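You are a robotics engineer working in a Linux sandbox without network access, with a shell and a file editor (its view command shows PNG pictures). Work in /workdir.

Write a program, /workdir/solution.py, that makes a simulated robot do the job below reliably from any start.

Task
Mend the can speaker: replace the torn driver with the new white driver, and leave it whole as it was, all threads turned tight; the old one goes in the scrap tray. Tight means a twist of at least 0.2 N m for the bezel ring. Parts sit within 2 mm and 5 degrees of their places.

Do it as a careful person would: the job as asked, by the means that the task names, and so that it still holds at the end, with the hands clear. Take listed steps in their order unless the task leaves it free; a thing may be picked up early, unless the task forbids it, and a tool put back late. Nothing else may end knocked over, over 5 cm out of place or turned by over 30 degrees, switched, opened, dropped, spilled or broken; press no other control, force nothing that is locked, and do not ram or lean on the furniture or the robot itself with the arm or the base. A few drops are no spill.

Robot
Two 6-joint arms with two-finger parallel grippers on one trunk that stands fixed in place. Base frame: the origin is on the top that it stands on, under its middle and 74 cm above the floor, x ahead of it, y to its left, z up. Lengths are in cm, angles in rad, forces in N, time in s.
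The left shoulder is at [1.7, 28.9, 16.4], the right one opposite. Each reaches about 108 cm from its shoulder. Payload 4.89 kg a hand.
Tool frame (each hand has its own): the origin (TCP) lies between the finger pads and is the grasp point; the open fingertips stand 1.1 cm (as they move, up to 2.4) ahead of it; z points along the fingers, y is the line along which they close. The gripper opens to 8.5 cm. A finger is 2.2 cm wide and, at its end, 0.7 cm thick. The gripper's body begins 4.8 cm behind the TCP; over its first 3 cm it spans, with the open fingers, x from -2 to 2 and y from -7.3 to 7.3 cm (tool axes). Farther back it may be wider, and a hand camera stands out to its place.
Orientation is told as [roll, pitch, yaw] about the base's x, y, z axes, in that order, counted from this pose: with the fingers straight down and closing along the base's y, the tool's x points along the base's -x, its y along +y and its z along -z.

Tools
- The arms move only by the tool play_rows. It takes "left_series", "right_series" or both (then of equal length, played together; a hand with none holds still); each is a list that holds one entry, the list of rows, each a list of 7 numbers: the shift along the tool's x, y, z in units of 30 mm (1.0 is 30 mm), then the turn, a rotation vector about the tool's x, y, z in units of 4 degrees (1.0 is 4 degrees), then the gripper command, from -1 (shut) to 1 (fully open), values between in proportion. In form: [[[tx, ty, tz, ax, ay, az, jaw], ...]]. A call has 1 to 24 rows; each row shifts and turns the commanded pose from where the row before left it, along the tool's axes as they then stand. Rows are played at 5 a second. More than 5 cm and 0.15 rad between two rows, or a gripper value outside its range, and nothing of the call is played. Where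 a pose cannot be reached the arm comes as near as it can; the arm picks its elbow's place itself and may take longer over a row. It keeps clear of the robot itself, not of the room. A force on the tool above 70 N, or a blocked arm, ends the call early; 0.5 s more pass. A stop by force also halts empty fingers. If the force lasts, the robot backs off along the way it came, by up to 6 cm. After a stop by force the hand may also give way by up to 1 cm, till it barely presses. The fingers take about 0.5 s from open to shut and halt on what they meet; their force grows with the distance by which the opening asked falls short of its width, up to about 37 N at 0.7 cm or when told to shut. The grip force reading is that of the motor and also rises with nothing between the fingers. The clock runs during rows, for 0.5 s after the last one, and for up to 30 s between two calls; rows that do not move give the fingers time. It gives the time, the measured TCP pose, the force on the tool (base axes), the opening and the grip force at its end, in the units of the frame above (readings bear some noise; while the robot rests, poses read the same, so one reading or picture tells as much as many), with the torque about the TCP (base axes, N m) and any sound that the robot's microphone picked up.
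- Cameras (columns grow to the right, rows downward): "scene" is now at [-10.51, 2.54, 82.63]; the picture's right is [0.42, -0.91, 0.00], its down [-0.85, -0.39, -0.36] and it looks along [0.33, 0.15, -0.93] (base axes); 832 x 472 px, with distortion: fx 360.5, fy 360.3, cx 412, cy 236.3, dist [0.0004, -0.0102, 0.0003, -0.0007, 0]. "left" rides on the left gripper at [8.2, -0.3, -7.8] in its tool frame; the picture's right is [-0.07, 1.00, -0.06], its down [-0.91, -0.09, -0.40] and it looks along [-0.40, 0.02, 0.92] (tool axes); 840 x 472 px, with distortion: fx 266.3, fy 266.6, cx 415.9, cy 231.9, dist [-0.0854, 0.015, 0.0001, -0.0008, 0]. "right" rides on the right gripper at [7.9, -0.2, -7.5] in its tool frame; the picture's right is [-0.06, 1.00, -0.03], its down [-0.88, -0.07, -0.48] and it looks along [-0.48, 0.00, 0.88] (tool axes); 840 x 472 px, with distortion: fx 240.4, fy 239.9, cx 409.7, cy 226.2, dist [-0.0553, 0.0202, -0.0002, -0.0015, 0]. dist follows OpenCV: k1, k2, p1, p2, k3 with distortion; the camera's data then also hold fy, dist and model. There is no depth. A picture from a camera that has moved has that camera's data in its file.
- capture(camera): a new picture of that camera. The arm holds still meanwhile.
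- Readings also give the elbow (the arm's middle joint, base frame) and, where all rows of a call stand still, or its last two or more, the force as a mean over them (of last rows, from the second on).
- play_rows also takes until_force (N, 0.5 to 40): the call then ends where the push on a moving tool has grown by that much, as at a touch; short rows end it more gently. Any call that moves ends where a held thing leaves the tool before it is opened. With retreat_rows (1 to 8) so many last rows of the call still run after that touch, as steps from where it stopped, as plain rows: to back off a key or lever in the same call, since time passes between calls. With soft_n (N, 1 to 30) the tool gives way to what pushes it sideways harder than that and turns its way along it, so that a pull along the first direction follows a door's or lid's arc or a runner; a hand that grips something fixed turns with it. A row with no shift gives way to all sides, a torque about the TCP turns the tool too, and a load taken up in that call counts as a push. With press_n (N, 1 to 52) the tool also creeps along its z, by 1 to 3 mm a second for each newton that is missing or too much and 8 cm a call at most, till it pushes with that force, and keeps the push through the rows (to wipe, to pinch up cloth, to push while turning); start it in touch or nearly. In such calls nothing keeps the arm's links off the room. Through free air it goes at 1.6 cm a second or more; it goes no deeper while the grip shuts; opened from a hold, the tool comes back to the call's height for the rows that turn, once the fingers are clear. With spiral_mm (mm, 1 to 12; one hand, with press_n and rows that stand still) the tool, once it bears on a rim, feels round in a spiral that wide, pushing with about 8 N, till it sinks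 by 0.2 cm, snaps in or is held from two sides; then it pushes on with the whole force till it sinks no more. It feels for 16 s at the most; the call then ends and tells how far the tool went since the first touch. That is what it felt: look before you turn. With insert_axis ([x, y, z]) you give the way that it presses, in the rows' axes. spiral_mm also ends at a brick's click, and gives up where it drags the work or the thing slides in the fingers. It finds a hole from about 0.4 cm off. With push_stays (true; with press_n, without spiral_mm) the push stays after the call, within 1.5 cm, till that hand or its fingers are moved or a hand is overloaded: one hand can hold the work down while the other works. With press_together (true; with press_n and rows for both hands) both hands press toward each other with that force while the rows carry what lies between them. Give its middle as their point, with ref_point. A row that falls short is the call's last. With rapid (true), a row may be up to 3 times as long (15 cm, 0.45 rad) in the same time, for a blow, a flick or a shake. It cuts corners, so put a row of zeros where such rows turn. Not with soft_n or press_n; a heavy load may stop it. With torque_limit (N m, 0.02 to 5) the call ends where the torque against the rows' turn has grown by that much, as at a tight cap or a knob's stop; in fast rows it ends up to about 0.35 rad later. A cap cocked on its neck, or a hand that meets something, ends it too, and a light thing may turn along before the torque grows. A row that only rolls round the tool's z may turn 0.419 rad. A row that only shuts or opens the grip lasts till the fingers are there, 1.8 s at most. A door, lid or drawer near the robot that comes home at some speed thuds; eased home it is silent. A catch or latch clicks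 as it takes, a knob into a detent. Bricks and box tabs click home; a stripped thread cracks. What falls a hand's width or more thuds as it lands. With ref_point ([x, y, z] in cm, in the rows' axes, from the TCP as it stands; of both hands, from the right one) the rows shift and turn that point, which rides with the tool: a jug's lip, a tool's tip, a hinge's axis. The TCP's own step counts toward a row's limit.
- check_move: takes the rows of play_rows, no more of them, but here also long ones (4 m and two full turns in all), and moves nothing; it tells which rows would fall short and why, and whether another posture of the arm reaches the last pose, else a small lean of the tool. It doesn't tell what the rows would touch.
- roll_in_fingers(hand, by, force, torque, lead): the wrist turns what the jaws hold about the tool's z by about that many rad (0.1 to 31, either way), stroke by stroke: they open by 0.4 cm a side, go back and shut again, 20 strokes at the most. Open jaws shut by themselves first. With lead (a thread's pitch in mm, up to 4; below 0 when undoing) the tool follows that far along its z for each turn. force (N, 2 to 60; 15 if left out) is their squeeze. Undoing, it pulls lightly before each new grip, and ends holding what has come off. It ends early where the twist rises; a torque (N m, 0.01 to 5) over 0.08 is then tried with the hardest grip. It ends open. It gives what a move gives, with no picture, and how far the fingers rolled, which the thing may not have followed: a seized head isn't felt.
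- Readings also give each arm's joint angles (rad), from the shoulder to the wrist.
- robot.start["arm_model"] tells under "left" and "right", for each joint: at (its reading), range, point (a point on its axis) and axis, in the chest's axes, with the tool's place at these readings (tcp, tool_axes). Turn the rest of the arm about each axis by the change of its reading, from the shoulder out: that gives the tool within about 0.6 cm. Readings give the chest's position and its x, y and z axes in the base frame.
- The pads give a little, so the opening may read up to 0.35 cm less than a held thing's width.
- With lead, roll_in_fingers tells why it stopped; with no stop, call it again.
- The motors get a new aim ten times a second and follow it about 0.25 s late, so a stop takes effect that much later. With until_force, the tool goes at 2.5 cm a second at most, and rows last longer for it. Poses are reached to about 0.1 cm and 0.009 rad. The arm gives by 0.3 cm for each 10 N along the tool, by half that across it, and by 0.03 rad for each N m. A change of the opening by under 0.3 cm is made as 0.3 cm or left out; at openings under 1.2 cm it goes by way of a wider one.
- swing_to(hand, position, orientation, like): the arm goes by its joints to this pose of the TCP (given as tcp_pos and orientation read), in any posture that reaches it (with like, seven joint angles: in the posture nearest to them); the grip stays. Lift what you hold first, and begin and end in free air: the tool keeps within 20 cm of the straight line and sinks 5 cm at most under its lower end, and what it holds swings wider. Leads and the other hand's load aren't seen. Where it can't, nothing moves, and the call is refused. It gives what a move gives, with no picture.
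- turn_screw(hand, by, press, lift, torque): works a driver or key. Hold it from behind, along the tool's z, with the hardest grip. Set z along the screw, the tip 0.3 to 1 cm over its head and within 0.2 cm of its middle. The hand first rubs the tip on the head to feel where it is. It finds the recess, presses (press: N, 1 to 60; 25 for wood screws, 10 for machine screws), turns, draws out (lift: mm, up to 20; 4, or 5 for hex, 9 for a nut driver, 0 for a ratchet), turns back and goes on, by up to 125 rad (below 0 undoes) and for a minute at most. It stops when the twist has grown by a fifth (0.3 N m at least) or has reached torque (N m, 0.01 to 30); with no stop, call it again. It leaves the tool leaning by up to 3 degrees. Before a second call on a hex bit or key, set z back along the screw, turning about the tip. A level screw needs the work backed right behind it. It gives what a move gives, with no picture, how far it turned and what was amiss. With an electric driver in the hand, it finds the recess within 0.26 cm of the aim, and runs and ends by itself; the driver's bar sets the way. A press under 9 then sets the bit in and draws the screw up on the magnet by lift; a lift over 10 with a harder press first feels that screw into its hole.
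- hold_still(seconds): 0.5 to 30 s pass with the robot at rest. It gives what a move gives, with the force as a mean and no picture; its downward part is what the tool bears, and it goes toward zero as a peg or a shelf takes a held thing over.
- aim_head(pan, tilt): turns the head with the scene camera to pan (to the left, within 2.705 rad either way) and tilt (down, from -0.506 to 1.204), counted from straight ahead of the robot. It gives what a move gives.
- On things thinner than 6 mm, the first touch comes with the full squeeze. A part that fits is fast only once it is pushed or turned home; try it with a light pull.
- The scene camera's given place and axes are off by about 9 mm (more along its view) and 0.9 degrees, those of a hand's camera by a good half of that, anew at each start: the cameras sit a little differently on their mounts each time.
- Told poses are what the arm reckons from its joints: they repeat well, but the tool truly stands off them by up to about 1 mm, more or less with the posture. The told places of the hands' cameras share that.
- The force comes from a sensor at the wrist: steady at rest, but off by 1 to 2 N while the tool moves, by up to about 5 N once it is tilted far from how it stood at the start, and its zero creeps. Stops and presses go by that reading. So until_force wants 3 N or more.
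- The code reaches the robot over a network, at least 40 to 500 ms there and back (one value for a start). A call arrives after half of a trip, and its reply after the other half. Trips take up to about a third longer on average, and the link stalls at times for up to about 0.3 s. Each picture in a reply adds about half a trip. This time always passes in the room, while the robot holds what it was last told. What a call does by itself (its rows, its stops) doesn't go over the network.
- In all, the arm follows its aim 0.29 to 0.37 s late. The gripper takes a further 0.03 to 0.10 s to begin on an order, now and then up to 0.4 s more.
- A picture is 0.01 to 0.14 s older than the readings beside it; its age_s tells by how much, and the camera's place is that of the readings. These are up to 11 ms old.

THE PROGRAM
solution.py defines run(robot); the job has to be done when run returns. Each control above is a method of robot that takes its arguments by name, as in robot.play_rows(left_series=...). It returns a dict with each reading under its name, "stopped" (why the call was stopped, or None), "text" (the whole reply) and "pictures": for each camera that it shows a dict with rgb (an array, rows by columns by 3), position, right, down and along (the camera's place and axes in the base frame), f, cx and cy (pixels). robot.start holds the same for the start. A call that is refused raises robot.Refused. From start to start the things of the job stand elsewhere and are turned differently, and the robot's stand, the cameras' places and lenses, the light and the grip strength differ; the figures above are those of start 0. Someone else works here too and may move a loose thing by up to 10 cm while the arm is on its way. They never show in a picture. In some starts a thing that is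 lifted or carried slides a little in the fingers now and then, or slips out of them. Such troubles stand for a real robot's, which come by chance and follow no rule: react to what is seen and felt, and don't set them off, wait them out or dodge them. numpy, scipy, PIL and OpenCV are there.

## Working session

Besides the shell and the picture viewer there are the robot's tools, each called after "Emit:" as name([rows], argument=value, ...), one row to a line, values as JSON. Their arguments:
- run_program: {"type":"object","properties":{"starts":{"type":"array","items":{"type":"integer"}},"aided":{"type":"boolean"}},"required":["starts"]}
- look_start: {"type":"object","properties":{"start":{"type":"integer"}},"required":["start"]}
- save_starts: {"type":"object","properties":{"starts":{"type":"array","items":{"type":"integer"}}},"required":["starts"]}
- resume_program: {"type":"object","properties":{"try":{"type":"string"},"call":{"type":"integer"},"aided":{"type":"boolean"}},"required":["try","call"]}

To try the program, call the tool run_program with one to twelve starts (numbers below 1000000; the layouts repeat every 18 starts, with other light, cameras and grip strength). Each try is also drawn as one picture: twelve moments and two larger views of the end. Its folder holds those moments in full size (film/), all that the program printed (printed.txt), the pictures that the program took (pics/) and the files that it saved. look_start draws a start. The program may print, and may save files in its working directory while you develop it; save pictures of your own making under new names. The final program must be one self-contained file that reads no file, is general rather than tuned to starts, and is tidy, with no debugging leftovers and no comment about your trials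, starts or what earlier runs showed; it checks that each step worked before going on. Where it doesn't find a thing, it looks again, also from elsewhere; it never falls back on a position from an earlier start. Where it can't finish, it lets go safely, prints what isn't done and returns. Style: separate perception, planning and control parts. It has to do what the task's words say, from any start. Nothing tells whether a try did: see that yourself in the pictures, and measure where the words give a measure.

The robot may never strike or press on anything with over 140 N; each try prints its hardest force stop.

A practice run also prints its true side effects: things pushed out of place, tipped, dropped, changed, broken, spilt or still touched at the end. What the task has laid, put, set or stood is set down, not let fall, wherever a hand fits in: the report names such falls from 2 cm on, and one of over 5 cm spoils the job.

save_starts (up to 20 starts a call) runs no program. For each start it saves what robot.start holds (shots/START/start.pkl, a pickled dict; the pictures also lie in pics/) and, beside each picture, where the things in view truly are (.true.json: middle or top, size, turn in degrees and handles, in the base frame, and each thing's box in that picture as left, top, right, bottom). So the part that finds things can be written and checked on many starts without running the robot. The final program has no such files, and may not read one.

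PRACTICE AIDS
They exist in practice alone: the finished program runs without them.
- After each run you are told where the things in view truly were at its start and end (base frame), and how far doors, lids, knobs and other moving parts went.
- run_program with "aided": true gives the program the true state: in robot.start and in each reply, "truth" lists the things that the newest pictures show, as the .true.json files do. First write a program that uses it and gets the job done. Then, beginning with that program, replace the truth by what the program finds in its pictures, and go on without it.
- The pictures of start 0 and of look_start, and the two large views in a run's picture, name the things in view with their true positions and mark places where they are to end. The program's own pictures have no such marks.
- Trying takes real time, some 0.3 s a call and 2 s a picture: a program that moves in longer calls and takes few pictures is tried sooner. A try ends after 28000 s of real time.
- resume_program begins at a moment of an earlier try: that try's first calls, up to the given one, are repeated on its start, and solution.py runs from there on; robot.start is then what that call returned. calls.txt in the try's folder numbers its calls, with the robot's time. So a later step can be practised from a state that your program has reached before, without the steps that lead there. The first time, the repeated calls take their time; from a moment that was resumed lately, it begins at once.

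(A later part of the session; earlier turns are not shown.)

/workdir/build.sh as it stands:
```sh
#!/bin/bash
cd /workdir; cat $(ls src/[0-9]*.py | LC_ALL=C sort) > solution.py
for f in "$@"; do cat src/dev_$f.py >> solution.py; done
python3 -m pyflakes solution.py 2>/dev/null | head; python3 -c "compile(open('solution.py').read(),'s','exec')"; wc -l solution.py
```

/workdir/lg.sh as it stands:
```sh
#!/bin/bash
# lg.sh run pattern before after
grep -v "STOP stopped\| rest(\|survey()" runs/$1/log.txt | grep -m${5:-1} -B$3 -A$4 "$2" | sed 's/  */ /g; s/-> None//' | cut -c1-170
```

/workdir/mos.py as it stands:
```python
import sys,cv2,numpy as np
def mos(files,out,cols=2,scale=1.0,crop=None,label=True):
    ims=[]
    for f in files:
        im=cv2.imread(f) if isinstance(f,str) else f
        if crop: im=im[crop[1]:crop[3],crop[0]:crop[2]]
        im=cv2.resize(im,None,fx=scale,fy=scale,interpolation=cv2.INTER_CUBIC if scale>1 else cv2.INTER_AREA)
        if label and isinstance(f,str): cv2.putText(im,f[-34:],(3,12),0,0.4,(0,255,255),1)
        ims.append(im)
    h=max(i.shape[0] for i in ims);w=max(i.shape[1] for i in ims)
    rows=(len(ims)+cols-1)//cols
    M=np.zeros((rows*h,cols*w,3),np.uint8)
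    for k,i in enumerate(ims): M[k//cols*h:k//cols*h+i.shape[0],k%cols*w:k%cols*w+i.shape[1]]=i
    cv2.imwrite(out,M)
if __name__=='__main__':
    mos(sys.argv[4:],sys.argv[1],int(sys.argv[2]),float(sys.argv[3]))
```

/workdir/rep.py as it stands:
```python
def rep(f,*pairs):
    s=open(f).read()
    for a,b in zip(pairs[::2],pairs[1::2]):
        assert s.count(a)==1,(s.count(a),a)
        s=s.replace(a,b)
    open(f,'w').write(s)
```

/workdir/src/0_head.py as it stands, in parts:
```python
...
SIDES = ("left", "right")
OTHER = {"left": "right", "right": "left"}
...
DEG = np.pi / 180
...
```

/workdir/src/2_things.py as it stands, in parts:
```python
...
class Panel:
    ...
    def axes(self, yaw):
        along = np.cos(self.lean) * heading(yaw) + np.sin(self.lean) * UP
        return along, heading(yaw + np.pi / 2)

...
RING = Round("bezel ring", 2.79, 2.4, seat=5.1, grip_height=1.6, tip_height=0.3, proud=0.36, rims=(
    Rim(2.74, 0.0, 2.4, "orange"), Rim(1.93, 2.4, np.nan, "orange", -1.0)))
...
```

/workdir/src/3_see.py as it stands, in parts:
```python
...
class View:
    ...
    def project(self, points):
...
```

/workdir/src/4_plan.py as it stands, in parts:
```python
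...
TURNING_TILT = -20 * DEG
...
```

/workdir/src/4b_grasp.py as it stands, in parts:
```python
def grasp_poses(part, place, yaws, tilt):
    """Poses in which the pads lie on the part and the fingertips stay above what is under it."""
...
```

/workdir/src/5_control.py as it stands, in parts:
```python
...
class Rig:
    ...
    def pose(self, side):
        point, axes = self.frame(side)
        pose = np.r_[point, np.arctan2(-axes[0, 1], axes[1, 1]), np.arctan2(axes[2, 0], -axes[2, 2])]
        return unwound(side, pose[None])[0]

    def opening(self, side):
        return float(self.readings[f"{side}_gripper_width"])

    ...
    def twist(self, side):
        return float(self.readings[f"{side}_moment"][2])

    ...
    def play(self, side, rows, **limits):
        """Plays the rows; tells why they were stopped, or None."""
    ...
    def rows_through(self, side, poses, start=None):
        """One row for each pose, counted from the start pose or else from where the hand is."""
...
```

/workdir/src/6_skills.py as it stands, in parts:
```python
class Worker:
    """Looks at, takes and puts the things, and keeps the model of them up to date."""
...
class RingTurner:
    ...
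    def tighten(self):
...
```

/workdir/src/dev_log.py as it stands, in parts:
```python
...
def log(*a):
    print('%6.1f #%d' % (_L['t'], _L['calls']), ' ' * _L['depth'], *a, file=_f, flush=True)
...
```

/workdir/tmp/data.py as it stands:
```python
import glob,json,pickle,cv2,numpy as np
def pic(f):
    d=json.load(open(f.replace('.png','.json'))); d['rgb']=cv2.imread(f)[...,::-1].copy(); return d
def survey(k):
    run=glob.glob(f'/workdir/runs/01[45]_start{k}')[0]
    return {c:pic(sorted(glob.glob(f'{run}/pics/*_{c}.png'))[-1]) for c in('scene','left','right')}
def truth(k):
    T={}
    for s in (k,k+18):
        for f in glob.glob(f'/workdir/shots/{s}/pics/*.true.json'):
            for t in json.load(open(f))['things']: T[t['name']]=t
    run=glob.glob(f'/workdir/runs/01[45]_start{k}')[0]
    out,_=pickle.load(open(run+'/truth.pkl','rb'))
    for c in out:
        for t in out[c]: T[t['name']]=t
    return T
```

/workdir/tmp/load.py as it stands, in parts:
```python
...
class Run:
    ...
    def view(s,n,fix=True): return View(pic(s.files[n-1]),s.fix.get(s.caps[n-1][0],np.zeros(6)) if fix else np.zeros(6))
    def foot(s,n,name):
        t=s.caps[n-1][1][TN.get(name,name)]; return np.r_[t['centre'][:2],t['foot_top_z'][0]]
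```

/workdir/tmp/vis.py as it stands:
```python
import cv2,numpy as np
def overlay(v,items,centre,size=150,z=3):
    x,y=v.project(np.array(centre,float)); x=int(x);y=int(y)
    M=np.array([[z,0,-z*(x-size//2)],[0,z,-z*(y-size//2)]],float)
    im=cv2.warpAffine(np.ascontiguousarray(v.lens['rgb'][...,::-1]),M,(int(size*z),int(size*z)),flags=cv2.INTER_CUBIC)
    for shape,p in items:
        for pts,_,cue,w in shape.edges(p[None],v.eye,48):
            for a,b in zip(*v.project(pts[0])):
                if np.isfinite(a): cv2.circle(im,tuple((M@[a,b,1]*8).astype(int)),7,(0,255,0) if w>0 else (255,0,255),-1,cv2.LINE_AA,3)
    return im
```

```bash
cd /workdir && cat > src/dev_probe.py <<'EOF'
np.set_printoptions(precision=2, suppress=True, linewidth=200)
def run(robot):
    w = Worker(robot); rig = w.rig
    side = min(SIDES, key=lambda s: rig.pose(s)[4]); rig.asked_opening = {s: 0 for s in SIDES}
    def tr():
        T = {t['name']: t for t in robot.capture(camera=side).get('truth') or []}
        return ' '.join('%s %.0f z%.2f' % (n[:4], T[n]['yaw'], T[n]['foot_top_z'][1]) for n in ('can speaker', 'bezel ring') if n in T)
    place = np.array([0, 0, 0, 0, rig.opening(side) / 5.58])
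    print(tr())
    def step(d):
        before, after = grasp_poses(RING, place, np.array([0, d * DEG]), TURNING_TILT)
        rig.play(side, rig.rows_through(side, np.linspace(before, after, 4)[1:], before))
        print('%.1f %.2f %.2f' % (rig.pose(side)[3] / DEG, rig.twist(side), rig.twist(OTHER[side])), tr(), [l for l in rig.readings['text'].split('\n') if 'ound' in l and 'round' not in l])
    for i in range(14):
        step(-2)
        if rig.twist(side) > 1.1: break
    for i in range(14):
        step(3)
EOF
./build.sh probe
```

```text
1623 solution.py
```

Emit:
resume_program(try="runs/025_start100", call=297, aided=true)

```text
start 100: the program ran to its end; ended at 555 s after 41 calls; force stops 0; side effects: cs body is still touched; cs bezel is still touched; picture: runs/026_start100/film.png
truly, at the start (base frame, cm): can speaker middle [19.1, 3.4, 2.4], turned 121.0 degrees; white driver middle [17.8, -11.3, 0.8], turned 12.0 degrees; domed grille middle [19.1, 3.4, 6.4], turned 121.0 degrees; bezel ring middle [19.1, 3.4, 5.8], turned 121.0 degrees; scrap top [9.0, 17.3, -0.1], turned 116.0 degrees
truly, at the end (base frame, cm): can speaker middle [19.2, 3.4, 2.4], turned 120.0 degrees; domed grille middle [19.3, 3.4, 6.4], turned 122.0 degrees; bezel ring middle [19.2, 3.4, 5.8], turned 162.0 degrees; torn driver middle [10.0, 15.1, 1.2], turned 121.0 degrees; scrap top [9.0, 17.4, -0.1], turned 116.0 degrees; scrap tray middle [9.0, 17.4, 0.5], turned 116.0 degrees; spares board middle [11.3, -23.1, 0.0], turned 69.0 degrees; leaflet middle [-18.7, -4.5, 12.1], turned 87.0 degrees
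can  119 z5.30 beze 130 z7.00
-38.5 0.35 0.09 can  119 z5.30 beze 128 z7.10 []
-40.5 0.11 0.22 can  119 z5.30 beze 126 z7.10 []
-42.6 0.37 -0.07 can  119 z5.30 beze 124 z7.10 []
-44.0 0.61 -0.22 can  119 z5.30 beze 123 z7.10 []
-45.5 0.81 -0.36 can  118 z5.30 beze 122 z7.10 []
-47.1 1.15 -0.80 can  118 z5.40 beze 122 z7.10 []
-46.0 0.39 -0.08 can  119 z5.40 beze 123 z7.10 []
-44.1 -0.35 0.76 can  120 z5.40 beze 125 z7.10 []
-41.1 -0.29 0.63 can  120 z5.40 beze 128 z7.20 []
-38.0 -0.35 0.71 can  120 z5.40 beze 131 z7.20 []
-35.0 -0.27 0.66 can  120 z5.40 beze 134 z7.20 []
-31.7 -0.27 0.63 can  120 z5.40 beze 137 z7.20 []
-28.5 -0.22 0.60 can  120 z5.40 beze 140 z7.20 []
-25.6 -0.13 0.55 can  120 z5.40 beze 143 z7.10 []
-22.4 -0.12 0.50 can  120 z5.30 beze 147 z7.10 []
-19.5 -0.10 0.45 can  120 z5.30 beze 149 z7.10 []
-16.4 -0.04 0.37 can  120 z5.30 beze 152 z7.10 []
-13.5 -0.02 0.29 can  120 z5.30 beze 155 z7.10 []
-10.4 -0.06 0.45 can  120 z5.30 beze 159 z7.10 []
-7.4 -0.02 0.49 can  120 z5.30 beze 162 z7.10 []
```

Emit:
resume_program(try="runs/025_start102", call=345, aided=true)

```text
start 102: the program ran to its end; ended at 723 s after 41 calls; force stops 0; side effects: cs body is still touched; cs bezel is still touched; picture: runs/027_start102/film.png
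truly, at the start (base frame, cm): can speaker middle [13.9, 3.3, 2.1], turned -15.0 degrees; white driver middle [13.9, 15.5, 1.5], turned 144.0 degrees; domed grille middle [13.9, 3.3, 6.1], turned -15.0 degrees; bezel ring middle [13.9, 3.3, 5.5], turned -15.0 degrees; scrap top [9.4, -17.8, -0.3], turned -97.0 degrees; leaflet middle [33.5, -1.3, 11.6], turned -89.0 degrees
truly, at the end (base frame, cm): can speaker middle [16.9, 3.9, 2.2], turned -14.0 degrees; domed grille middle [16.8, 3.9, 6.2], turned -17.0 degrees; bezel ring middle [16.9, 3.8, 5.6], turned 42.0 degrees; torn driver middle [9.8, -15.6, 0.9], turned -10.0 degrees; scrap top [9.4, -17.8, -0.3], turned -97.0 degrees; leaflet middle [33.5, -1.3, 11.6], turned -89.0 degrees; spares board middle [5.7, 20.5, -0.3], turned -87.0 degrees; scrap tray middle [9.4, -17.8, 0.2], turned -97.0 degrees
can  -15 z5.00 beze 5 z6.80
-67.9 0.58 -0.54 can  -15 z5.00 beze 5 z6.80 []
-70.0 0.45 -0.41 can  -15 z5.00 beze 5 z6.80 []
-72.0 0.51 -0.48 can  -15 z5.00 beze 5 z6.80 []
-73.4 0.90 -0.86 can  -15 z5.10 beze 4 z6.90 []
-75.0 1.04 -1.07 can  -16 z5.10 beze 4 z6.90 []
-76.7 1.16 -1.20 can  -17 z5.10 beze 3 z6.90 []
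-75.4 0.28 -0.16 can  -15 z5.10 beze 4 z6.90 []
-73.6 -0.32 0.34 can  -14 z5.10 beze 6 z6.90 []
-70.6 -0.22 0.22 can  -14 z5.10 beze 9 z6.90 []
-66.9 0.08 -0.02 can  -14 z5.10 beze 13 z6.90 []
-63.8 0.01 -0.07 can  -14 z5.20 beze 16 z6.90 []
-60.8 -0.04 0.02 can  -14 z5.10 beze 19 z6.90 []
-58.1 -0.01 -0.05 can  -14 z5.20 beze 21 z6.90 []
-55.0 0.00 -0.02 can  -14 z5.10 beze 24 z6.90 []
-51.8 -0.03 0.05 can  -14 z5.10 beze 27 z6.90 []
-49.1 0.04 -0.10 can  -14 z5.10 beze 30 z6.90 []
-45.9 -0.02 0.01 can  -14 z5.10 beze 33 z6.80 []
-42.7 -0.02 0.01 can  -14 z5.10 beze 36 z6.80 []
-39.9 -0.07 0.08 can  -14 z5.10 beze 39 z6.80 []
-36.7 -0.01 -0.02 can  -14 z5.10 beze 42 z6.80 []
```

```bash
cd /workdir && grep -m1 "shut_on(.* bezel" runs/025_start102/log.txt runs/025_start103/log.txt | cut -c1-120; sed -i 's/if rig.twist(side) > 1.1: break/if rig.twist(side) > 0.8: break/; s/for i in range(14):\n        step(3)/X/' src/dev_probe.py; ./build.sh probe
```

```text
runs/025_start102/log.txt: 150.4 #81     shut_on(left bezel ring) -> None w 5.51 [17.08  4.21  6.88 -1.92 -0.35] [-4.4  
runs/025_start103/log.txt: 166.8 #82     shut_on(right bezel ring) -> None w 6.00 [14.66  8.    8.03  0.09 -0.35] [ 0.5 
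1623 solution.py
```

Emit:
resume_program(try="runs/025_start100", call=61, aided=true)

```text
start 100: the program ran to its end; ended at 127 s after 33 calls; force stops 0; side effects: cs body is still touched; cs bezel is still touched; picture: runs/028_start100/film.png
truly, at the start (base frame, cm): can speaker middle [19.1, 3.4, 2.4], turned 121.0 degrees; white driver middle [17.8, -11.3, 0.8], turned 12.0 degrees; domed grille middle [19.1, 3.4, 6.4], turned 121.0 degrees; bezel ring middle [19.1, 3.4, 5.8], turned 121.0 degrees; scrap top [9.0, 17.3, -0.1], turned 116.0 degrees
truly, at the end (base frame, cm): can speaker middle [19.1, 3.6, 2.4], turned 121.0 degrees; white driver middle [17.8, -11.3, 0.8], turned 12.0 degrees; domed grille middle [19.1, 3.5, 6.4], turned 121.0 degrees; bezel ring middle [19.1, 3.5, 5.8], turned 159.0 degrees; scrap top [9.0, 17.3, -0.1], turned 116.0 degrees; scrap tray middle [9.0, 17.3, 0.5], turned 116.0 degrees; spares board middle [11.3, -23.1, 0.0], turned 69.0 degrees; leaflet middle [-18.7, -4.5, 12.1], turned 87.0 degrees
can  120 z5.30 beze 120 z7.00
-115.9 0.49 -0.07 can  120 z5.30 beze 119 z7.00 []
-117.3 0.92 -0.59 can  118 z5.30 beze 118 z7.10 []
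-115.8 -0.12 0.40 can  120 z5.30 beze 120 z7.00 []
-113.7 -0.30 0.58 can  121 z5.30 beze 122 z7.00 []
-110.5 -0.14 0.43 can  121 z5.30 beze 125 z7.00 []
-107.4 -0.24 0.54 can  121 z5.30 beze 128 z7.00 []
-104.5 -0.22 0.49 can  121 z5.30 beze 131 z7.10 []
-101.4 -0.13 0.45 can  121 z5.30 beze 134 z7.10 []
-98.4 -0.05 0.35 can  121 z5.30 beze 137 z7.10 []
-95.1 -0.09 0.38 can  121 z5.30 beze 141 z7.10 []
-91.8 -0.10 0.44 can  121 z5.30 beze 144 z7.10 []
-89.1 0.10 0.13 can  121 z5.30 beze 147 z7.10 []
-86.0 -0.01 0.41 can  121 z5.30 beze 150 z7.10 []
-82.8 0.03 0.16 can  121 z5.30 beze 153 z7.10 []
-79.7 0.00 0.36 can  121 z5.30 beze 156 z7.10 []
-76.9 -0.02 0.40 can  121 z5.30 beze 159 z7.10 []
```

Emit:
resume_program(try="runs/025_start102", call=81, aided=true)

```text
start 102: the program ran to its end; ended at 187 s after 37 calls; force stops 0; side effects: cs body is still touched; cs bezel is still touched; picture: runs/029_start102/film.png
truly, at the start (base frame, cm): can speaker middle [13.9, 3.3, 2.1], turned -15.0 degrees; white driver middle [13.9, 15.5, 1.5], turned 144.0 degrees; domed grille middle [13.9, 3.3, 6.1], turned -15.0 degrees; bezel ring middle [13.9, 3.3, 5.5], turned -15.0 degrees; scrap top [9.4, -17.8, -0.3], turned -97.0 degrees; leaflet middle [33.5, -1.3, 11.6], turned -89.0 degrees
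truly, at the end (base frame, cm): can speaker middle [16.9, 4.0, 2.1], turned -14.0 degrees; white driver middle [13.9, 15.5, 1.5], turned 144.0 degrees; domed grille middle [16.9, 4.0, 6.1], turned -15.0 degrees; bezel ring middle [16.9, 4.0, 5.6], turned 25.0 degrees; scrap top [9.4, -17.8, -0.3], turned -97.0 degrees; leaflet middle [33.5, -1.3, 11.6], turned -89.0 degrees; spares board middle [5.7, 20.5, -0.3], turned -87.0 degrees; scrap tray middle [9.4, -17.8, 0.2], turned -97.0 degrees
can  -14 z5.00 beze -14 z6.80
-111.0 0.36 -0.38 can  -15 z5.00 beze -15 z6.80 []
-113.0 0.33 -0.27 can  -15 z5.00 beze -15 z6.80 []
-114.8 0.48 -0.43 can  -15 z5.00 beze -15 z6.80 []
-116.3 0.89 -0.80 can  -16 z5.00 beze -16 z6.80 []
-115.1 -0.06 0.09 can  -14 z5.00 beze -14 z6.80 []
-112.6 -0.30 0.23 can  -14 z5.00 beze -12 z6.80 []
-109.5 -0.28 0.26 can  -14 z5.00 beze -9 z6.80 []
-106.4 -0.24 0.22 can  -14 z5.00 beze -6 z6.80 []
-103.2 -0.23 0.19 can  -14 z5.00 beze -2 z6.80 []
-100.4 -0.19 0.14 can  -14 z5.00 beze 0 z6.80 []
-97.4 -0.18 0.13 can  -14 z5.00 beze 3 z6.80 []
-94.2 -0.11 0.11 can  -14 z5.00 beze 7 z6.80 []
-91.0 -0.09 0.00 can  -14 z5.00 beze 10 z6.80 []
-87.8 -0.01 0.01 can  -14 z5.00 beze 13 z6.80 []
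-85.0 0.02 -0.03 can  -14 z5.00 beze 16 z6.80 []
-81.8 0.00 0.05 can  -14 z5.00 beze 19 z6.80 []
-78.6 0.01 -0.02 can  -14 z5.00 beze 22 z6.80 []
-76.0 0.00 -0.01 can  -14 z5.00 beze 25 z6.80 []
```

Emit:
resume_program(try="runs/025_start103", call=331, aided=true)

```text
start 103: the program ran to its end; ended at 719 s after 45 calls; force stops 0; side effects: cs body is still touched; cs bezel is still touched; picture: runs/030_start103/film.png
truly, at the start (base frame, cm): can speaker middle [2.9, 11.5, 3.0], turned 112.0 degrees; white driver middle [1.3, -20.4, 2.1], turned 155.0 degrees; domed grille middle [2.9, 11.5, 7.4], turned 112.0 degrees; bezel ring middle [2.9, 11.5, 6.8], turned -125.0 degrees; scrap top [13.5, 28.1, 0.2], turned 93.0 degrees
truly, at the end (base frame, cm): can speaker middle [14.8, 8.1, 3.0], turned 105.0 degrees; domed grille middle [14.8, 8.1, 7.4], turned 104.0 degrees; bezel ring middle [14.8, 8.1, 6.8], turned 154.0 degrees; torn driver middle [13.6, 26.7, 1.6], turned 115.0 degrees; scrap tray middle [13.5, 28.1, 0.8], turned 93.0 degrees; spares board middle [10.0, -17.0, 0.3], turned 83.0 degrees; leaflet middle [-15.7, 8.7, 12.2], turned 93.0 degrees
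can  117 z6.20 beze 129 z8.10
67.3 0.76 -0.79 can  116 z6.20 beze 128 z8.10 []
65.5 0.80 -0.85 can  115 z6.20 beze 126 z8.10 []
63.5 0.77 -0.83 can  113 z6.20 beze 124 z8.10 []
61.3 0.67 -0.77 can  110 z6.20 beze 121 z8.10 []
58.9 0.55 -0.61 can  108 z6.20 beze 119 z8.10 []
57.2 0.63 -0.69 can  106 z6.20 beze 117 z8.10 []
55.2 0.75 -0.78 can  104 z6.20 beze 115 z8.10 []
53.3 0.83 -0.91 can  103 z6.20 beze 114 z8.10 []
54.8 0.10 -0.15 can  104 z6.20 beze 115 z8.10 []
57.3 -0.31 0.29 can  105 z6.20 beze 118 z8.10 []
60.3 -0.30 0.26 can  105 z6.20 beze 121 z8.10 []
63.3 -0.34 0.26 can  105 z6.20 beze 124 z8.10 []
66.4 -0.21 0.15 can  105 z6.20 beze 127 z8.10 []
69.4 -0.23 0.16 can  105 z6.20 beze 130 z8.10 []
72.8 -0.22 0.17 can  105 z6.20 beze 133 z8.20 []
75.8 -0.17 0.06 can  105 z6.20 beze 136 z8.10 []
78.8 -0.05 0.01 can  105 z6.20 beze 139 z8.20 []
81.9 -0.09 0.03 can  105 z6.20 beze 142 z8.20 []
84.8 -0.09 -0.05 can  105 z6.20 beze 145 z8.20 []
87.8 -0.07 -0.06 can  105 z6.20 beze 148 z8.20 []
90.7 -0.09 -0.07 can  105 z6.20 beze 151 z8.20 []
93.7 -0.07 -0.04 can  105 z6.20 beze 154 z8.20 []
```

```bash
cd /workdir && python3 - <<'EOF'
from rep import rep
rep('src/dev_probe.py', '''    for i in range(14):
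        step(-2)
        if rig.twist(side) > 0.8: break
    for i in range(14):
        step(3)
''', '''    print(robot.capture(camera=side)['truth'])
    for back in (1, 4):
        for i in range(back): step(8)
        for i in range(18):
            step(-3)
            if rig.twist(side) > 0.8: break
''')
EOF
./build.sh probe; ./lg.sh 025_start102 "fit(grille" 0 60 | grep -v "go(\|sight(\|note_places" | cut -c1-140
```

```text
1624 solution.py
 425.7 #224 fit(grille)
 425.7 #224 planned(grille [[16.91 4. 5.47 0. 1. ]] [[19. 12. -0.73 0. 1. ] [ 9. 8. -0.73 0. 1. ] [19. 14. -0.73 0. 1. ]]) -> Carry(right t0
 425.7 #224 take(Carry(right t0 -20>-20 [16.91 4. 5.47]) grille)
 425.7 #224 reach_for(right grille -0.35 0.00)
 431.9 #227 look grille pic 42 moved [-0.07 0.16 0. ] err [-0.08 -0.04 -0.03] score 0.80
 441.8 #233 shut_on(right grille)  w 4.76 [20.69 20.91 1.58 -0.35 0. ] [-0.2 -0.4 3.7]
 443.5 #234 seat(Carry(right t0 -20>-20 [16.91 4. 5.47]))
 446.4 #236 truth domed grille [19.3, 3.1, 11.7] yaw -17.0 tilt 0
 446.4 #236 check_grip()
 446.4 #236 look grille pic 43 moved [-0.11 -0.01 0.12] err [-0.13 0.05 0.13] score 0.65
 446.4 #236 look grille pic 43 moved [-0.03 -0.05 0. ] err [-0.05 0.01 0.01] score 0.65
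 446.4 #236 look can pic 43 moved [-0.01 0.01 0. ] err [-0. 0.11 -0.03] score 0.92
 453.5 #239 touch(right 2.78) -> 7.77 F[-0.9 -1.5 6.8] M[-0.05 0.04 -0.02]
 453.5 #239 lower([16.9 4. 7.79 -0.35 0. ]) -> -0.02 
 461.6 #244 feel_top()
 465.4 #247 truth domed grille [16.9, 4.0, 6.1] yaw -17.0 tilt 0
 465.4 #247 look can pic 44 moved [ 0.03 -0.04 0. ] err [ 0.03 0.07 -0.03] score 0.79
 475.6 #252 touch(left 3.20) -> 9.16 F[-1.1 0.8 5.2] M[ 0.08 -0.04 0.01]
 481.4 #255 -> -0.03 
 481.4 #257 fit(bezel ring)
 481.4 #257 planned(bezel ring [[16.93 3.97 4.37 0. 1. ]] [[15. -4. -0.73 0. 1. ] [19. -4. -0.73 0. 1. ] [19. 12. -0.73 0. 1. ]]) -> Carry(l
 481.4 #257 take(Carry(left t0 30>30 [16.93 3.97 4.37]) bezel ring)
 481.4 #257 reach_for(left bezel ring 0.52 0.00)
 488.1 #260 look bezel ring pic 47 moved [0.05 0.16 0. ] err [ 0.05 0.01 -0.03] score 0.94
 494.8 #263 shut_on(left bezel ring)  w 5.51 [17.04 -5.88 1.75 0.53 0.01] [ 0.7 -0.1 -0.8]
 496.5 #264 seat(Carry(left t0 30>30 [16.93 3.97 4.37]))
 500.0 #266 truth bezel ring [19.1, 5.1, 11.2] yaw 114.0 tilt 0
 500.0 #266 check_grip()
 500.0 #266 look bezel ring pic 48 moved [-0.02 0.03 0.04] err [0.04 0.06 0.07] score 0.91
 500.0 #266 look bezel ring pic 48 moved [0.02 0.05 0. ] err [0.08 0.08 0.03] score 0.91
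 500.0 #266 look can pic 48 moved [ 0.01 -0. 0. ] err [ 0.04 0.07 -0.03] score 0.68
 507.6 #269 touch(left 3.79) -> 7.22 F[-0.8 1.5 6.1] M[0.04 0.05 0.01]
 507.6 #269 lower([16.91 3.93 6.85 0.52 0.01]) -> 0.37 
 515.4 #274 feel_top()
 519.2 #277 truth bezel ring [16.9, 3.9, 6.0] yaw 114.0 tilt 0
 519.2 #277 look can pic 49 moved [-0.01 0.06 0. ] err [ 0.03 0.12 -0.03] score 0.82
```

Emit:
resume_program(try="runs/025_start102", call=345, aided=true)

```text
start 102: the program ran to its end; ended at 727 s after 46 calls; force stops 0; side effects: cs body is still touched; cs bezel is still touched; picture: runs/031_start102/film.png
truly, at the start (base frame, cm): can speaker middle [13.9, 3.3, 2.1], turned -15.0 degrees; white driver middle [13.9, 15.5, 1.5], turned 144.0 degrees; domed grille middle [13.9, 3.3, 6.1], turned -15.0 degrees; bezel ring middle [13.9, 3.3, 5.5], turned -15.0 degrees; scrap top [9.4, -17.8, -0.3], turned -97.0 degrees; leaflet middle [33.5, -1.3, 11.6], turned -89.0 degrees
truly, at the end (base frame, cm): can speaker middle [17.1, 3.9, 2.2], turned -16.0 degrees; domed grille middle [17.1, 3.9, 6.2], turned -19.0 degrees; bezel ring middle [17.1, 3.9, 5.6], turned 3.0 degrees; torn driver middle [9.8, -15.6, 0.9], turned -10.0 degrees; scrap top [9.4, -17.8, -0.3], turned -97.0 degrees; leaflet middle [33.5, -1.3, 11.6], turned -89.0 degrees; spares board middle [5.7, 20.5, -0.3], turned -87.0 degrees; scrap tray middle [9.4, -17.8, 0.2], turned -97.0 degrees
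can  -15 z5.00 beze 5 z6.80
[{'name': 'can speaker', 'centre': [16.9, 4.0, 2.2], 'size': [5.5, 5.5, 5.7], 'yaw': -15.0, 'tilt': 0, 'foot_top_z': [-0.7, 5.0]}, {'name': 'domed grille', 'centre': [16.9, 4.0, 6.2], 'size': [4.8, 4.8, 1.3], 'yaw': -18.0, 'tilt': 0, 'foot_top_z': [5.5, 6.8]}, {'name': 'bezel ring', 'centre': [16.9, 4.0, 5.6], 'size': [5.5, 5.5, 2.4], 'yaw': 5.0, 'tilt': 0, 'foot_top_z': [4.3, 6.8]}, {'name': 'torn driver', 'centre': [9.8, -15.6, 0.9], 'size': [4.4, 4.4, 2.6], 'yaw': -10.0, 'tilt': 0, 'foot_top_z': [-0.3, 2.2]}, {'name': 'scrap', 'top': [9.4, -17.8, -0.3], 'size': [11.7, 9.4], 'yaw': -97.0}, {'name': 'leaflet', 'centre': [33.5, -1.3, 11.6], 'size': [39.1, 17.9, 24.7], 'yaw': -89.0, 'tilt': 0, 'foot_top_z': [-0.7, 24.0]}, {'name': 'spares board', 'centre': [5.7, 20.5, -0.3], 'size': [17.9, 17.9, 0.9], 'yaw': -87.0, 'tilt': 0, 'foot_top_z': [-0.7, 0.2]}, {'name': 'scrap tray', 'centre': [9.4, -17.8, 0.2], 'size': [12.2, 10.0, 1.9], 'yaw': -97.0, 'tilt': 0, 'foot_top_z': [-0.7, 1.1]}]
-58.8 -0.06 0.01 can  -14 z5.00 beze 12 z6.80 []
-61.4 0.13 -0.20 can  -14 z5.00 beze 9 z6.80 []
-63.9 0.37 -0.36 can  -15 z5.00 beze 7 z6.80 []
-66.9 0.51 -0.54 can  -15 z5.00 beze 5 z6.80 []
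-70.1 0.42 -0.46 can  -15 z5.00 beze 5 z6.80 []
-72.9 0.56 -0.65 can  -15 z5.00 beze 4 z6.80 []
-75.0 1.02 -1.07 can  -16 z5.10 beze 4 z6.90 []
-69.5 -0.32 0.34 can  -14 z5.10 beze 9 z6.80 []
-60.8 -0.05 -0.07 can  -14 z5.10 beze 18 z6.90 []
-52.9 -0.04 0.01 can  -14 z5.10 beze 26 z6.90 []
-44.7 -0.08 -0.04 can  -14 z5.10 beze 34 z6.90 []
-47.7 -0.05 -0.04 can  -14 z5.10 beze 31 z6.80 []
-50.8 -0.02 -0.05 can  -14 z5.10 beze 28 z6.80 []
-53.8 0.04 -0.04 can  -14 z5.10 beze 25 z6.90 []
-56.6 0.08 -0.09 can  -14 z5.10 beze 22 z6.90 []
-59.4 0.01 -0.04 can  -14 z5.10 beze 19 z6.90 []
-62.6 0.01 -0.09 can  -14 z5.10 beze 16 z6.90 []
-65.5 0.07 -0.11 can  -14 z5.10 beze 13 z6.90 []
-68.8 0.04 -0.06 can  -14 z5.10 beze 10 z6.90 []
-71.0 0.26 -0.35 can  -15 z5.10 beze 8 z6.90 []
-74.1 0.44 -0.44 can  -15 z5.10 beze 5 z6.80 []
-75.7 1.04 -1.08 can  -16 z5.10 beze 3 z6.90 []
```

```bash
cd /workdir && ls runs/014_start0 runs/017_start0 runs/025_start100; for d in runs/01[4-8]_* runs/025*; do if [ -f $d/log.txt ]; then grep -a END $d/log.txt | python3 -c "
import sys,re
s=sys.stdin.read()
try:
    L={n:(c,y) for n,c,y,t in eval(s[s.index('['):])}
    c=L['can speaker']; print('$d',[(n[:5],[round(a-b,1) for a,b in zip(L[n][0],c[0])],(L[n][1]-c[1]+180)%360-180) for n in ('bezel ring','domed grille')])
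except Exception as e: pass
"; fi; done
```

```text
runs/014_start0:
calls.txt
film
film.png
pics
printed.txt
solution.py
truth.pkl

runs/017_start0:
calls.txt
film
film.png
log.txt
looks.pkl
pics
printed.txt
solution.py

runs/025_start100:
calls.txt
film
film.png
log.txt
looks.pkl
pics
printed.txt
solution.py
runs/016_start0 [('bezel', [8.3, -2.2, -1.7], -143.0), ('domed', [0.1, 0.0, 4.0], 0.0)]
runs/016_start10 [('bezel', [7.8, 2.6, -1.7], 160.0), ('domed', [5.8, -5.5, -2.2], 1.0)]
runs/016_start12 [('bezel', [0.0, 0.0, 3.4], 0.0), ('domed', [0.0, 0.0, 4.0], 0.0)]
runs/016_start7 [('bezel', [-8.0, 6.7, -1.7], -92.0), ('domed', [-0.1, 8.7, -2.3], 1.0)]
runs/017_start0 [('bezel', [0.0, 0.0, 3.9], -137.0), ('domed', [-0.1, 0.0, 4.0], -1.0)]
runs/017_start1 [('bezel', [0.0, 0.0, 3.3], 20.0), ('domed', [-0.1, -0.1, 3.9], -4.0)]
runs/017_start10 [('bezel', [8.2, 2.9, -1.7], -115.0), ('domed', [5.9, -5.4, -2.2], 2.0)]
runs/017_start12 [('bezel', [0.0, 0.0, 3.9], 135.0), ('domed', [0.0, 0.0, 4.0], 5.0)]
runs/017_start13 [('bezel', [0.0, 0.0, 3.8], 123.0), ('domed', [0.0, 0.0, 4.4], 0.0)]
runs/017_start14 [('bezel', [0.0, 0.0, 3.8], 0.0), ('domed', [0.0, 0.0, 4.4], 0.0)]
runs/017_start7 [('bezel', [0.0, 0.0, 4.1], -94.0), ('domed', [-0.1, -0.1, 4.4], 2.0)]
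runs/017_start9 [('bezel', [0.0, 0.0, 3.3], 30.0), ('domed', [0.0, 0.0, 3.9], 5.0)]
runs/018_start100 [('bezel', [0.0, 0.0, 3.4], -36.0), ('domed', [0.0, 0.0, 4.0], -14.0)]
runs/018_start101 [('bezel', [0.0, 0.0, 4.0], 154.0), ('domed', [0.0, 0.0, 4.5], 0.0)]
runs/018_start102 [('bezel', [0.0, 0.0, 3.4], 0.0), ('domed', [0.0, 0.0, 4.0], 0.0)]
runs/018_start103 [('bezel', [8.0, -3.8, -1.8], 68.0), ('domed', [1.9, 8.1, -2.4], 0.0)]
runs/018_start104 [('bezel', [0.0, 0.0, 3.8], 0.0), ('domed', [0.0, 0.0, 4.4], 0.0)]
runs/018_start105 [('bezel', [0.0, 0.0, 3.4], 169.0), ('domed', [0.0, 0.0, 3.9], 0.0)]
runs/018_start106 [('bezel', [0.0, 0.0, 3.7], 109.0), ('domed', [0.0, 0.1, 4.4], -1.0)]
runs/018_start107 [('bezel', [0.0, 0.0, 3.7], 82.0), ('domed', [-0.1, -0.1, 4.3], -2.0)]
runs/025_start100 [('bezel', [0.0, 0.0, 3.4], 10.0), ('domed', [0.0, 0.0, 4.0], 2.0)]
runs/025_start102 [('bezel', [0.0, 0.0, 3.4], 20.0), ('domed', [-0.1, 0.0, 4.0], -3.0)]
runs/025_start103 [('bezel', [0.0, 0.0, 3.8], 12.0), ('domed', [0.0, 0.0, 4.4], -1.0)]
runs/025_start104 [('bezel', [0.0, 0.0, 3.8], 0.0), ('domed', [0.0, 0.0, 4.4], 0.0)]
```

```bash
cd /workdir && cat > tmp/ph.py <<'EOF'
import re,sys,glob,numpy as np
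for d in sys.argv[1:]:
    try: L=open(d+'/log.txt').read().split('\n')
    except: continue
    ring=can=None; on=False; S=[]
    import pickle
    caps=pickle.load(open(d+'/looks.pkl','rb'))[1]
    first=[c[1] for c in caps if 'bezel ring' in c[1] and 'can speaker' in c[1]]
    if not first: continue
    can=first[0]['can speaker']['yaw']; ring=r0=first[0]['bezel ring']['yaw']; r0-=can
    for l in L:
        m=re.search(r'truth (bezel ring|can speaker) .* yaw (\S+)',l)
        if m and not on:
            if m[1][0]=='b': ring=float(m[2])
            else: can=float(m[2])
        if ' tighten(' in l: on=True
        m=re.search(r'stroke\(.*-> \[(\S+) (\w+)\]',l)
        if m and on:
            S.append(float(m[1])*57.3)
            if m[2]=='True':
                w=lambda a:(a+180)%360-180
                print(d,'initial %d laid %d turned %d first resist at %d'%(w(r0),w(ring-can),sum(S),w(ring-can-sum(S)))); break
EOF
python3 tmp/ph.py runs/01[78]_* runs/025*; grep -c . runs/014_start0/printed.txt; grep -i -h "tight" runs/01[45]*/printed.txt | head -5 | cut -c1-200
```

```text
runs/017_start0 initial 0 laid -138 turned 835 first resist at 106
runs/017_start1 initial 0 laid -54 turned 645 first resist at 20
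runs/017_start12 initial 0 laid 136 turned 828 first resist at 27
runs/017_start7 initial 0 laid -94 turned 603 first resist at 22
runs/017_start9 initial 0 laid 124 turned 807 first resist at 36
runs/018_start100 initial 0 laid -84 turned 621 first resist at 14
runs/018_start106 initial 0 laid 19 turned 614 first resist at 124
runs/018_start107 initial 73 laid -174 turned 816 first resist at 89
runs/025_start100 initial 0 laid -86 turned 615 first resist at 18
runs/025_start102 initial 0 laid 129 turned 830 first resist at 18
runs/025_start103 initial 123 laid 30 turned 730 first resist at 19
18
```

```bash
cd /workdir && cat tmp/mos.py | head -20; cat > tmp/z1.py <<'EOF'
exec(open('/workdir/tmp/load.py').read())
def crop(r,n,name,dz=0.7,half=3.4):
    v=r.view(n); f=r.foot(n,name)+[0,0,dz]; c,rw=v.project(f[None]); s=half*v.lens['f']/((f-v.eye)@v.axes[:,2])
    M=np.array([[s/200,0,c[0]-s],[0,s/200,rw[0]-s]])
    return cv2.warpAffine(np.asarray(v.lens['rgb']),M,(400,400),flags=cv2.INTER_CUBIC|cv2.WARP_INVERSE_MAP)
ims=[]
for d in ('025_start102','025_start103','025_start100'):
    r=Run(d); ns=[l['n'] for l in r.looks if l['name']=='grille']; last=[l['n'] for l in r.looks if l['stack'][-1:]==['bezel ring']]
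    ims.append(np.hstack([crop(r,ns[0],'grille'),crop(r,ns[-1],'grille'),crop(r,last[-1],'grille')]))
cv2.imwrite('/workdir/tmp/z1.png',np.vstack(ims)[...,::-1])
EOF
python3 tmp/z1.py
```

```text
cat: tmp/mos.py: No such file or directory
```

View /workdir/tmp/z1.png

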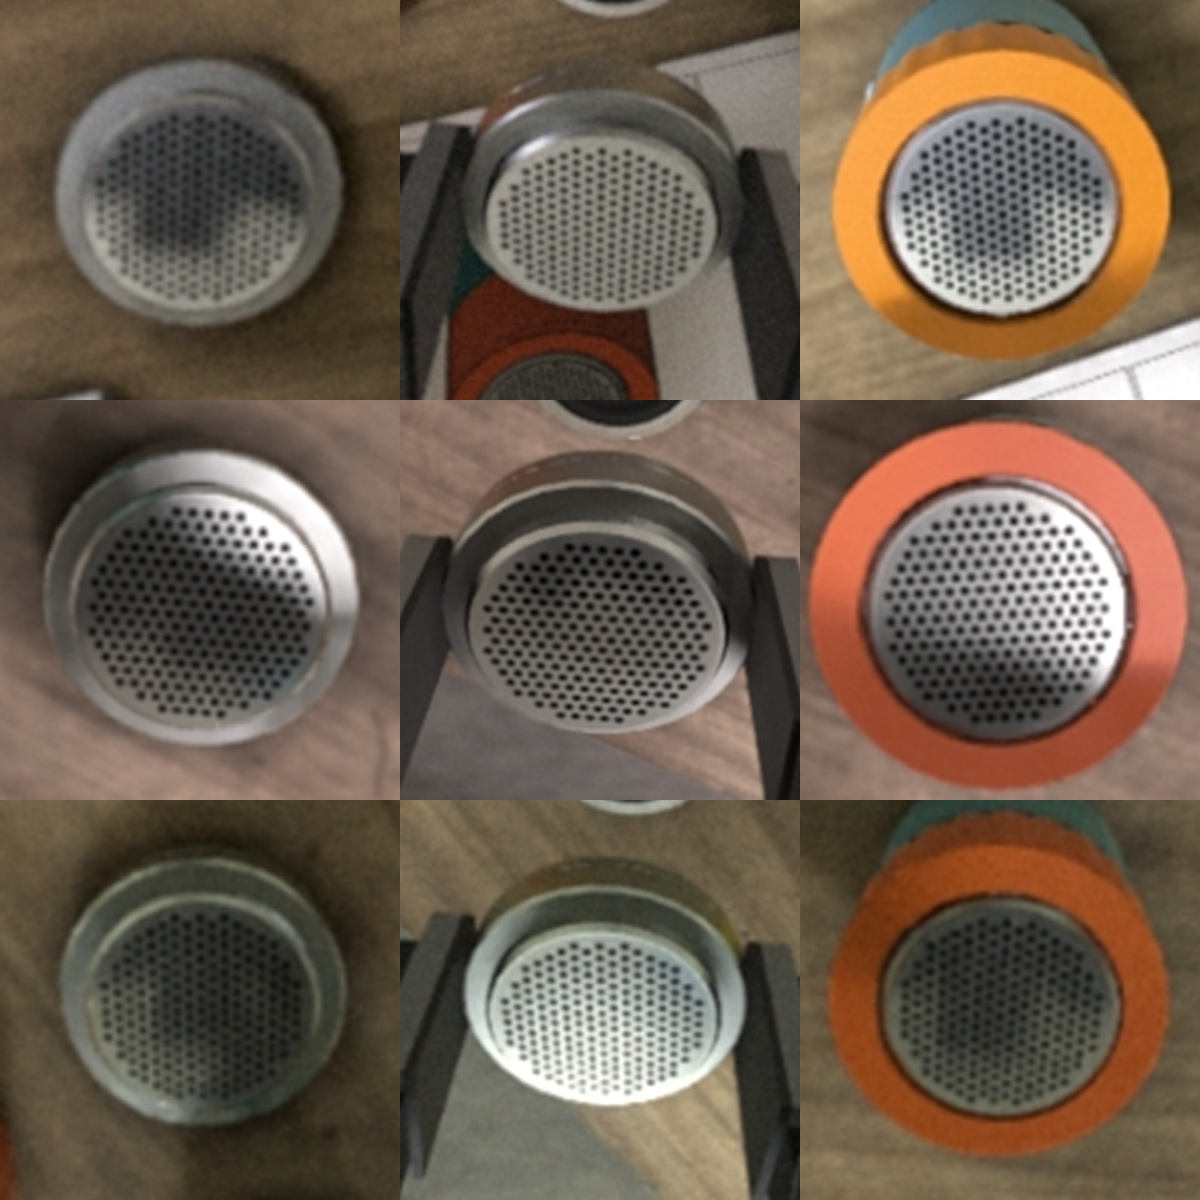

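```bash
cd /workdir && for d in 018_start106 018_start107 017_start0; do echo == $d; grep -a -A200 " tighten(" runs/$d/log.txt | grep -a -m14 "stroke\|twist\|truth" | sed 's/  */ /g' | cut -c1-150 | tail -9;  grep -a "truth domed\|truth white\|lower(" runs/$d/log.txt | sed 's/  */ /g' | cut -c1-100 | head -20| tail -12; done
```

```text
== 018_start106
 635.1 #323 stroke(0.17 -1.40 0.09 0.09 0.20) -> [1.57 False] F[ 2.6 0.6 -2.5] M[-0.02 0.05 0.04] u[0.2 0.1 0.1] -0.03 | F[-2. -4. 3.8] M[ 0.2 -0.08 -
 647.0 #327 stroke(0.17 -1.40 0.04 0.09 0.20) -> [1.31 True] F[0.4 0. 0.3] M[ 0.04 -0.01 -0.17] u[ 0.9 -0.6 0.7] 0.02 | F[ 0.3 -2.9 0.7] M[ 0.18 0.07 
 654.9 #331 twist() -> -0.25 yaw 7.6 F[-0.1 -0.9 0.3] M[0.03 0.01 0.24] | F[ 0.2 -3.8 1. ] M[ 0.12 -0.01 -0.69]
 656.4 #332 twist() -> -0.25 yaw 5.5 F[-0.2 -0.7 0.1] M[0.03 0.03 0.24] | F[ 0.4 -3.7 1.1] M[ 0.1 -0.01 -0.71]
 657.9 #333 twist() -> -0.30 yaw 2.8 F[ 0. -1.5 1. ] M[0.06 0.11 0.29] | F[ 0.4 -3.5 1.2] M[ 0.09 -0.02 -0.75]
 659.5 #334 twist() -> -0.37 yaw 0.5 F[-0.5 -1.9 0.5] M[0.1 0.01 0.36] | F[ 0.4 -3.7 1.1] M[ 0.12 -0.01 -0.84]
 661.0 #335 twist() -> -0.39 yaw -2.0 F[-0.2 -0.7 0.5] M[0.05 0.1 0.38] | F[ 0.6 -3.9 1. ] M[ 0.14 0.01 -0.88]
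 662.5 #336 twist() -> -0.37 yaw -4.4 F[0.5 2. 1.2] M[0.1 0.13 0.36] | F[ 0.7 -4.2 1.2] M[ 0.2 0. -0.84]
 664.1 #337 twist() -> -0.39 yaw -6.8 F[0.1 2.4 1.3] M[0.06 0.08 0.38] | F[ 0.5 -5.1 1.2] M[ 0.21 -0.03 -0.86]
 392.3 #199 truth white driver [15.0, -5.9, 5.4] yaw 126.0 tilt 0
 425.2 #218 truth domed grille [17.4, -5.0, 12.9] yaw 47.0 tilt 0
 436.0 #225 lower([14.93 -5.93 8.76 0.35 0. ] 1.00) -> 0.06 
 448.3 #233 truth domed grille [14.9, -5.9, 7.3] yaw 47.0 tilt 0
 510.2 #270 lower([14.8 -6.02 7.85 0.17 0. ] 2.60) -> 0.32 
 971.7 #527 truth white driver [15.2, -6.2, 5.4] yaw 110.0 tilt 0
 971.7 #527 truth domed grille [15.2, -6.2, 7.3] yaw 31.0 tilt 0
1582.3 #900 truth white driver [16.3, -6.6, 5.4] yaw 65.0 tilt 0
1582.3 #900 truth domed grille [16.2, -6.5, 7.3] yaw -14.0 tilt 0
2188.1 #1273 truth white driver [17.3, -7.0, 5.4] yaw 27.0 tilt 0
2188.1 #1273 truth domed grille [17.3, -7.0, 7.3] yaw -52.0 tilt 0
2793.2 #1644 truth white driver [17.7, -7.1, 5.4] yaw 14.0 tilt 0
== 018_start107
 525.9 #300 stroke(-0.70 -2.27 0.09 0.09 0.20) -> [1.57 False] F[ 0.1 1.2 -1. ] M[-0.13 -0.05 0.05] u[0.1 1.1 0.5] -0.04 | F[-1. 0.4 1.1] M[-0.27 0.06
 536.5 #304 stroke(-0.70 -2.27 0.04 0.09 0.20) -> [1.57 False] F[-0.2 1. -1.4] M[-0.26 0.07 0.05] u[-0.1 1.1 1.1] -0.03 | F[-0.6 2.4 3.7] M[-0.17 -0.0
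 547.2 #308 stroke(-0.70 -2.27 0.00 0.09 0.20) -> [1.56 False] F[2.7 1.5 3. ] M[-0.2 -0.03 0.09] u[0. 1. 0.9] -0.04 | F[-2.7 -0.2 0.9] M[-0.17 -0.04 -
 558.4 #312 stroke(-0.70 -2.27 0.00 0.09 0.20) -> [1.57 False] F[-0.6 -0.6 -1. ] M[-0.02 -0.07 0.18] u[0.1 1.2 1. ] -0.03 | F[0.1 2.2 3.2] M[-0.33 0.1
 565.8 #316 stroke(-0.70 -2.27 0.00 0.09 0.20) -> [0.13 True] F[0.1 1.8 0.6] M[-0.37 0.04 -0.31] u[-0.4 1.4 0.8] -0.02 | F[-0.5 0.6 0.7] M[ 0.05 -0.01
 567.2 #317 twist() -> -0.22 yaw -49.0 F[ 1.6 -1.2 0.9] M[-0.17 -0.04 0.2 ] | F[-3.1 3.2 3.1] M[-0.35 -0.09 -0.34]
 568.5 #318 twist() -> -0.07 yaw -51.6 F[0.5 4.2 4.9] M[-0.17 0.12 0.05] | F[-3. -0.8 0.6] M[ 0.04 -0.06 -0.19]
 569.9 #319 twist() -> -0.35 yaw -53.7 F[ 2.6 -0.4 0.7] M[-0.02 -0.15 0.33] | F[-3. 2. 1.5] M[-0.44 0.07 -0.42]
 571.2 #320 twist() -> -0.27 yaw -56.1 F[2.2 2.2 0.7] M[-0.3 -0.03 0.25] | F[-3.1 0.3 1.2] M[-0.01 -0.12 -0.28]
 358.1 #212 lower([24.13 5.02 8.09 -0.09 0. ] 1.00) -> 0.03 
 368.5 #220 truth domed grille [24.1, 5.0, 6.6] yaw -118.0 tilt 0
 415.6 #249 lower([24.1 5.07 7.27 -0.26 -0. ] 2.60) -> 0.40 
 759.0 #449 truth white driver [24.5, 4.2, 4.8] yaw 40.0 tilt 0
 759.0 #449 truth domed grille [24.5, 4.2, 6.6] yaw -150.0 tilt 0
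1061.2 #647 truth white driver [25.2, 2.9, 4.8] yaw -5.0 tilt 0
1061.2 #647 truth domed grille [25.2, 2.9, 6.6] yaw 165.0 tilt 0
1609.0 #1022 truth white driver [25.3, 3.9, 4.8] yaw -76.0 tilt 0
1609.0 #1022 truth domed grille [25.3, 3.9, 6.6] yaw 95.0 tilt 0
2153.3 #1395 truth white driver [25.3, 5.1, 4.8] yaw -144.0 tilt 0
2153.3 #1395 truth domed grille [25.3, 5.1, 6.6] yaw 26.0 tilt 0
2696.5 #1767 truth white driver [25.3, 6.4, 4.8] yaw 150.0 tilt 0
== 017_start0
 553.9 #324 stroke(1.05 -0.52 0.09 0.09 0.20) -> [1.57 False] F[ 4.3 -0.2 2.9] M[ 0.07 -0.22 0.01] u[-0.8 0.6 -0.1] -0.06 | F[-7.2 -1.4 0.1] M[-0.08 -
 565.2 #328 stroke(1.05 -0.52 0.04 0.09 0.20) -> [1.57 False] F[ 1.3 -0.2 -0.1] M[ 0.06 -0.06 0.03] u[-0.4 0.7 0.2] -0.03 | F[-6.3 -0.9 0.4] M[-0.03 -
 575.7 #332 stroke(1.05 -0.52 0.00 0.09 0.20) -> [1.57 False] F[ 3.4 -0.8 3.4] M[ 0.11 -0.06 0.06] u[-0.4 1.2 0.5] -0.06 | F[-5.9 -0.9 0.2] M[-0.07 -0
 587.8 #336 stroke(1.05 -0.52 0.00 0.09 0.20) -> [1.57 False] F[ 1.2 0.5 -1.7] M[ 0.09 -0.13 0.03] u[-0.1 0.7 0.7] -0.03 | F[-6.5 -1.6 3.9] M[ 0.08 -0
 596.7 #340 stroke(1.05 -0.52 0.00 0.09 0.20) -> [0.46 True] F[-1.6 -0.4 2.2] M[-0.08 0.02 -0.34] u[0.1 0.8 0.7] -0.03 | F[-4.1 -1.5 0.1] M[ 0.03 -0.2
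 605.4 #344 stroke(1.05 -0.52 0.00 0.03 0.45) -> [0.20 True] F[0. 0.2 1.6] M[-0.02 0.04 0.01] u[-0.2 0.6 0.5] -0.03 | F[-3.8 0. 1.1] M[-0.05 -0.33 -0.
 610.3 #348 stroke(1.05 -0.52 0.00 0.09 0.20) -> [0.03 True] F[-1.2 -0.9 1.1] M[-0.02 0.08 -0.36] u[-0.4 0.8 0.6] -0.03 | F[-4.2 -1.4 0.6] M[ 0.05 -0.
 615.3 #352 stroke(1.05 -0.52 0.00 0.03 0.45) -> [0.02 True] F[-0.3 0.8 0.9] M[-0.11 -0.01 0.03] u[-0.4 0.8 1. ] -0.05 | F[-4.1 -1.3 0.5] M[ 0.05 -0.2
 620.0 #356 stroke(1.05 -0.52 0.00 0.09 0.20) -> [0.02 True] F[-0.3 1.7 0.2] M[-0.16 0.02 -0.2 ] u[-0.3 0.3 0.8] -0.03 | F[-4.7 -1.7 -0.1] M[ 0.11 -0.
 124.1 #78 truth domed grille [17.1, 0.1, 6.9] yaw 121.0 tilt 0
 267.7 #146 lower([16.99 -8.32 2.45 1.75 -0.34] 0.50) -> 0.10 
 302.9 #171 lower([25.05 -0.06 2.33 0. 0. ] 0.50) -> 0.00 
 309.8 #177 truth domed grille [24.9, 0.0, 0.7] yaw 120.0 tilt 0
 338.6 #196 lower([ 5.32 19.44 4.6 0. -0. ] 0.50) -> -0.06 
 368.7 #214 truth white driver [16.7, -2.5, 10.8] yaw 177.0 tilt 0
 376.2 #218 lower([17.09 0.49 8.06 -1.66 -0.22] 2.40) -> 0.04 
 387.3 #225 truth white driver [17.1, 0.1, 5.2] yaw 177.0 tilt 0
 404.0 #238 truth domed grille [19.5, 0.1, 12.4] yaw 121.0 tilt 0
 412.9 #245 lower([17.02 -0. 8.53 0. 0. ] 0.70) -> 0.03 
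 426.9 #256 truth domed grille [17.0, 0.1, 6.9] yaw 121.0 tilt 0
 453.5 #276 lower([17.05 -0.02 7.71 -0.87 -0. ] 2.40) -> 0.39 
```

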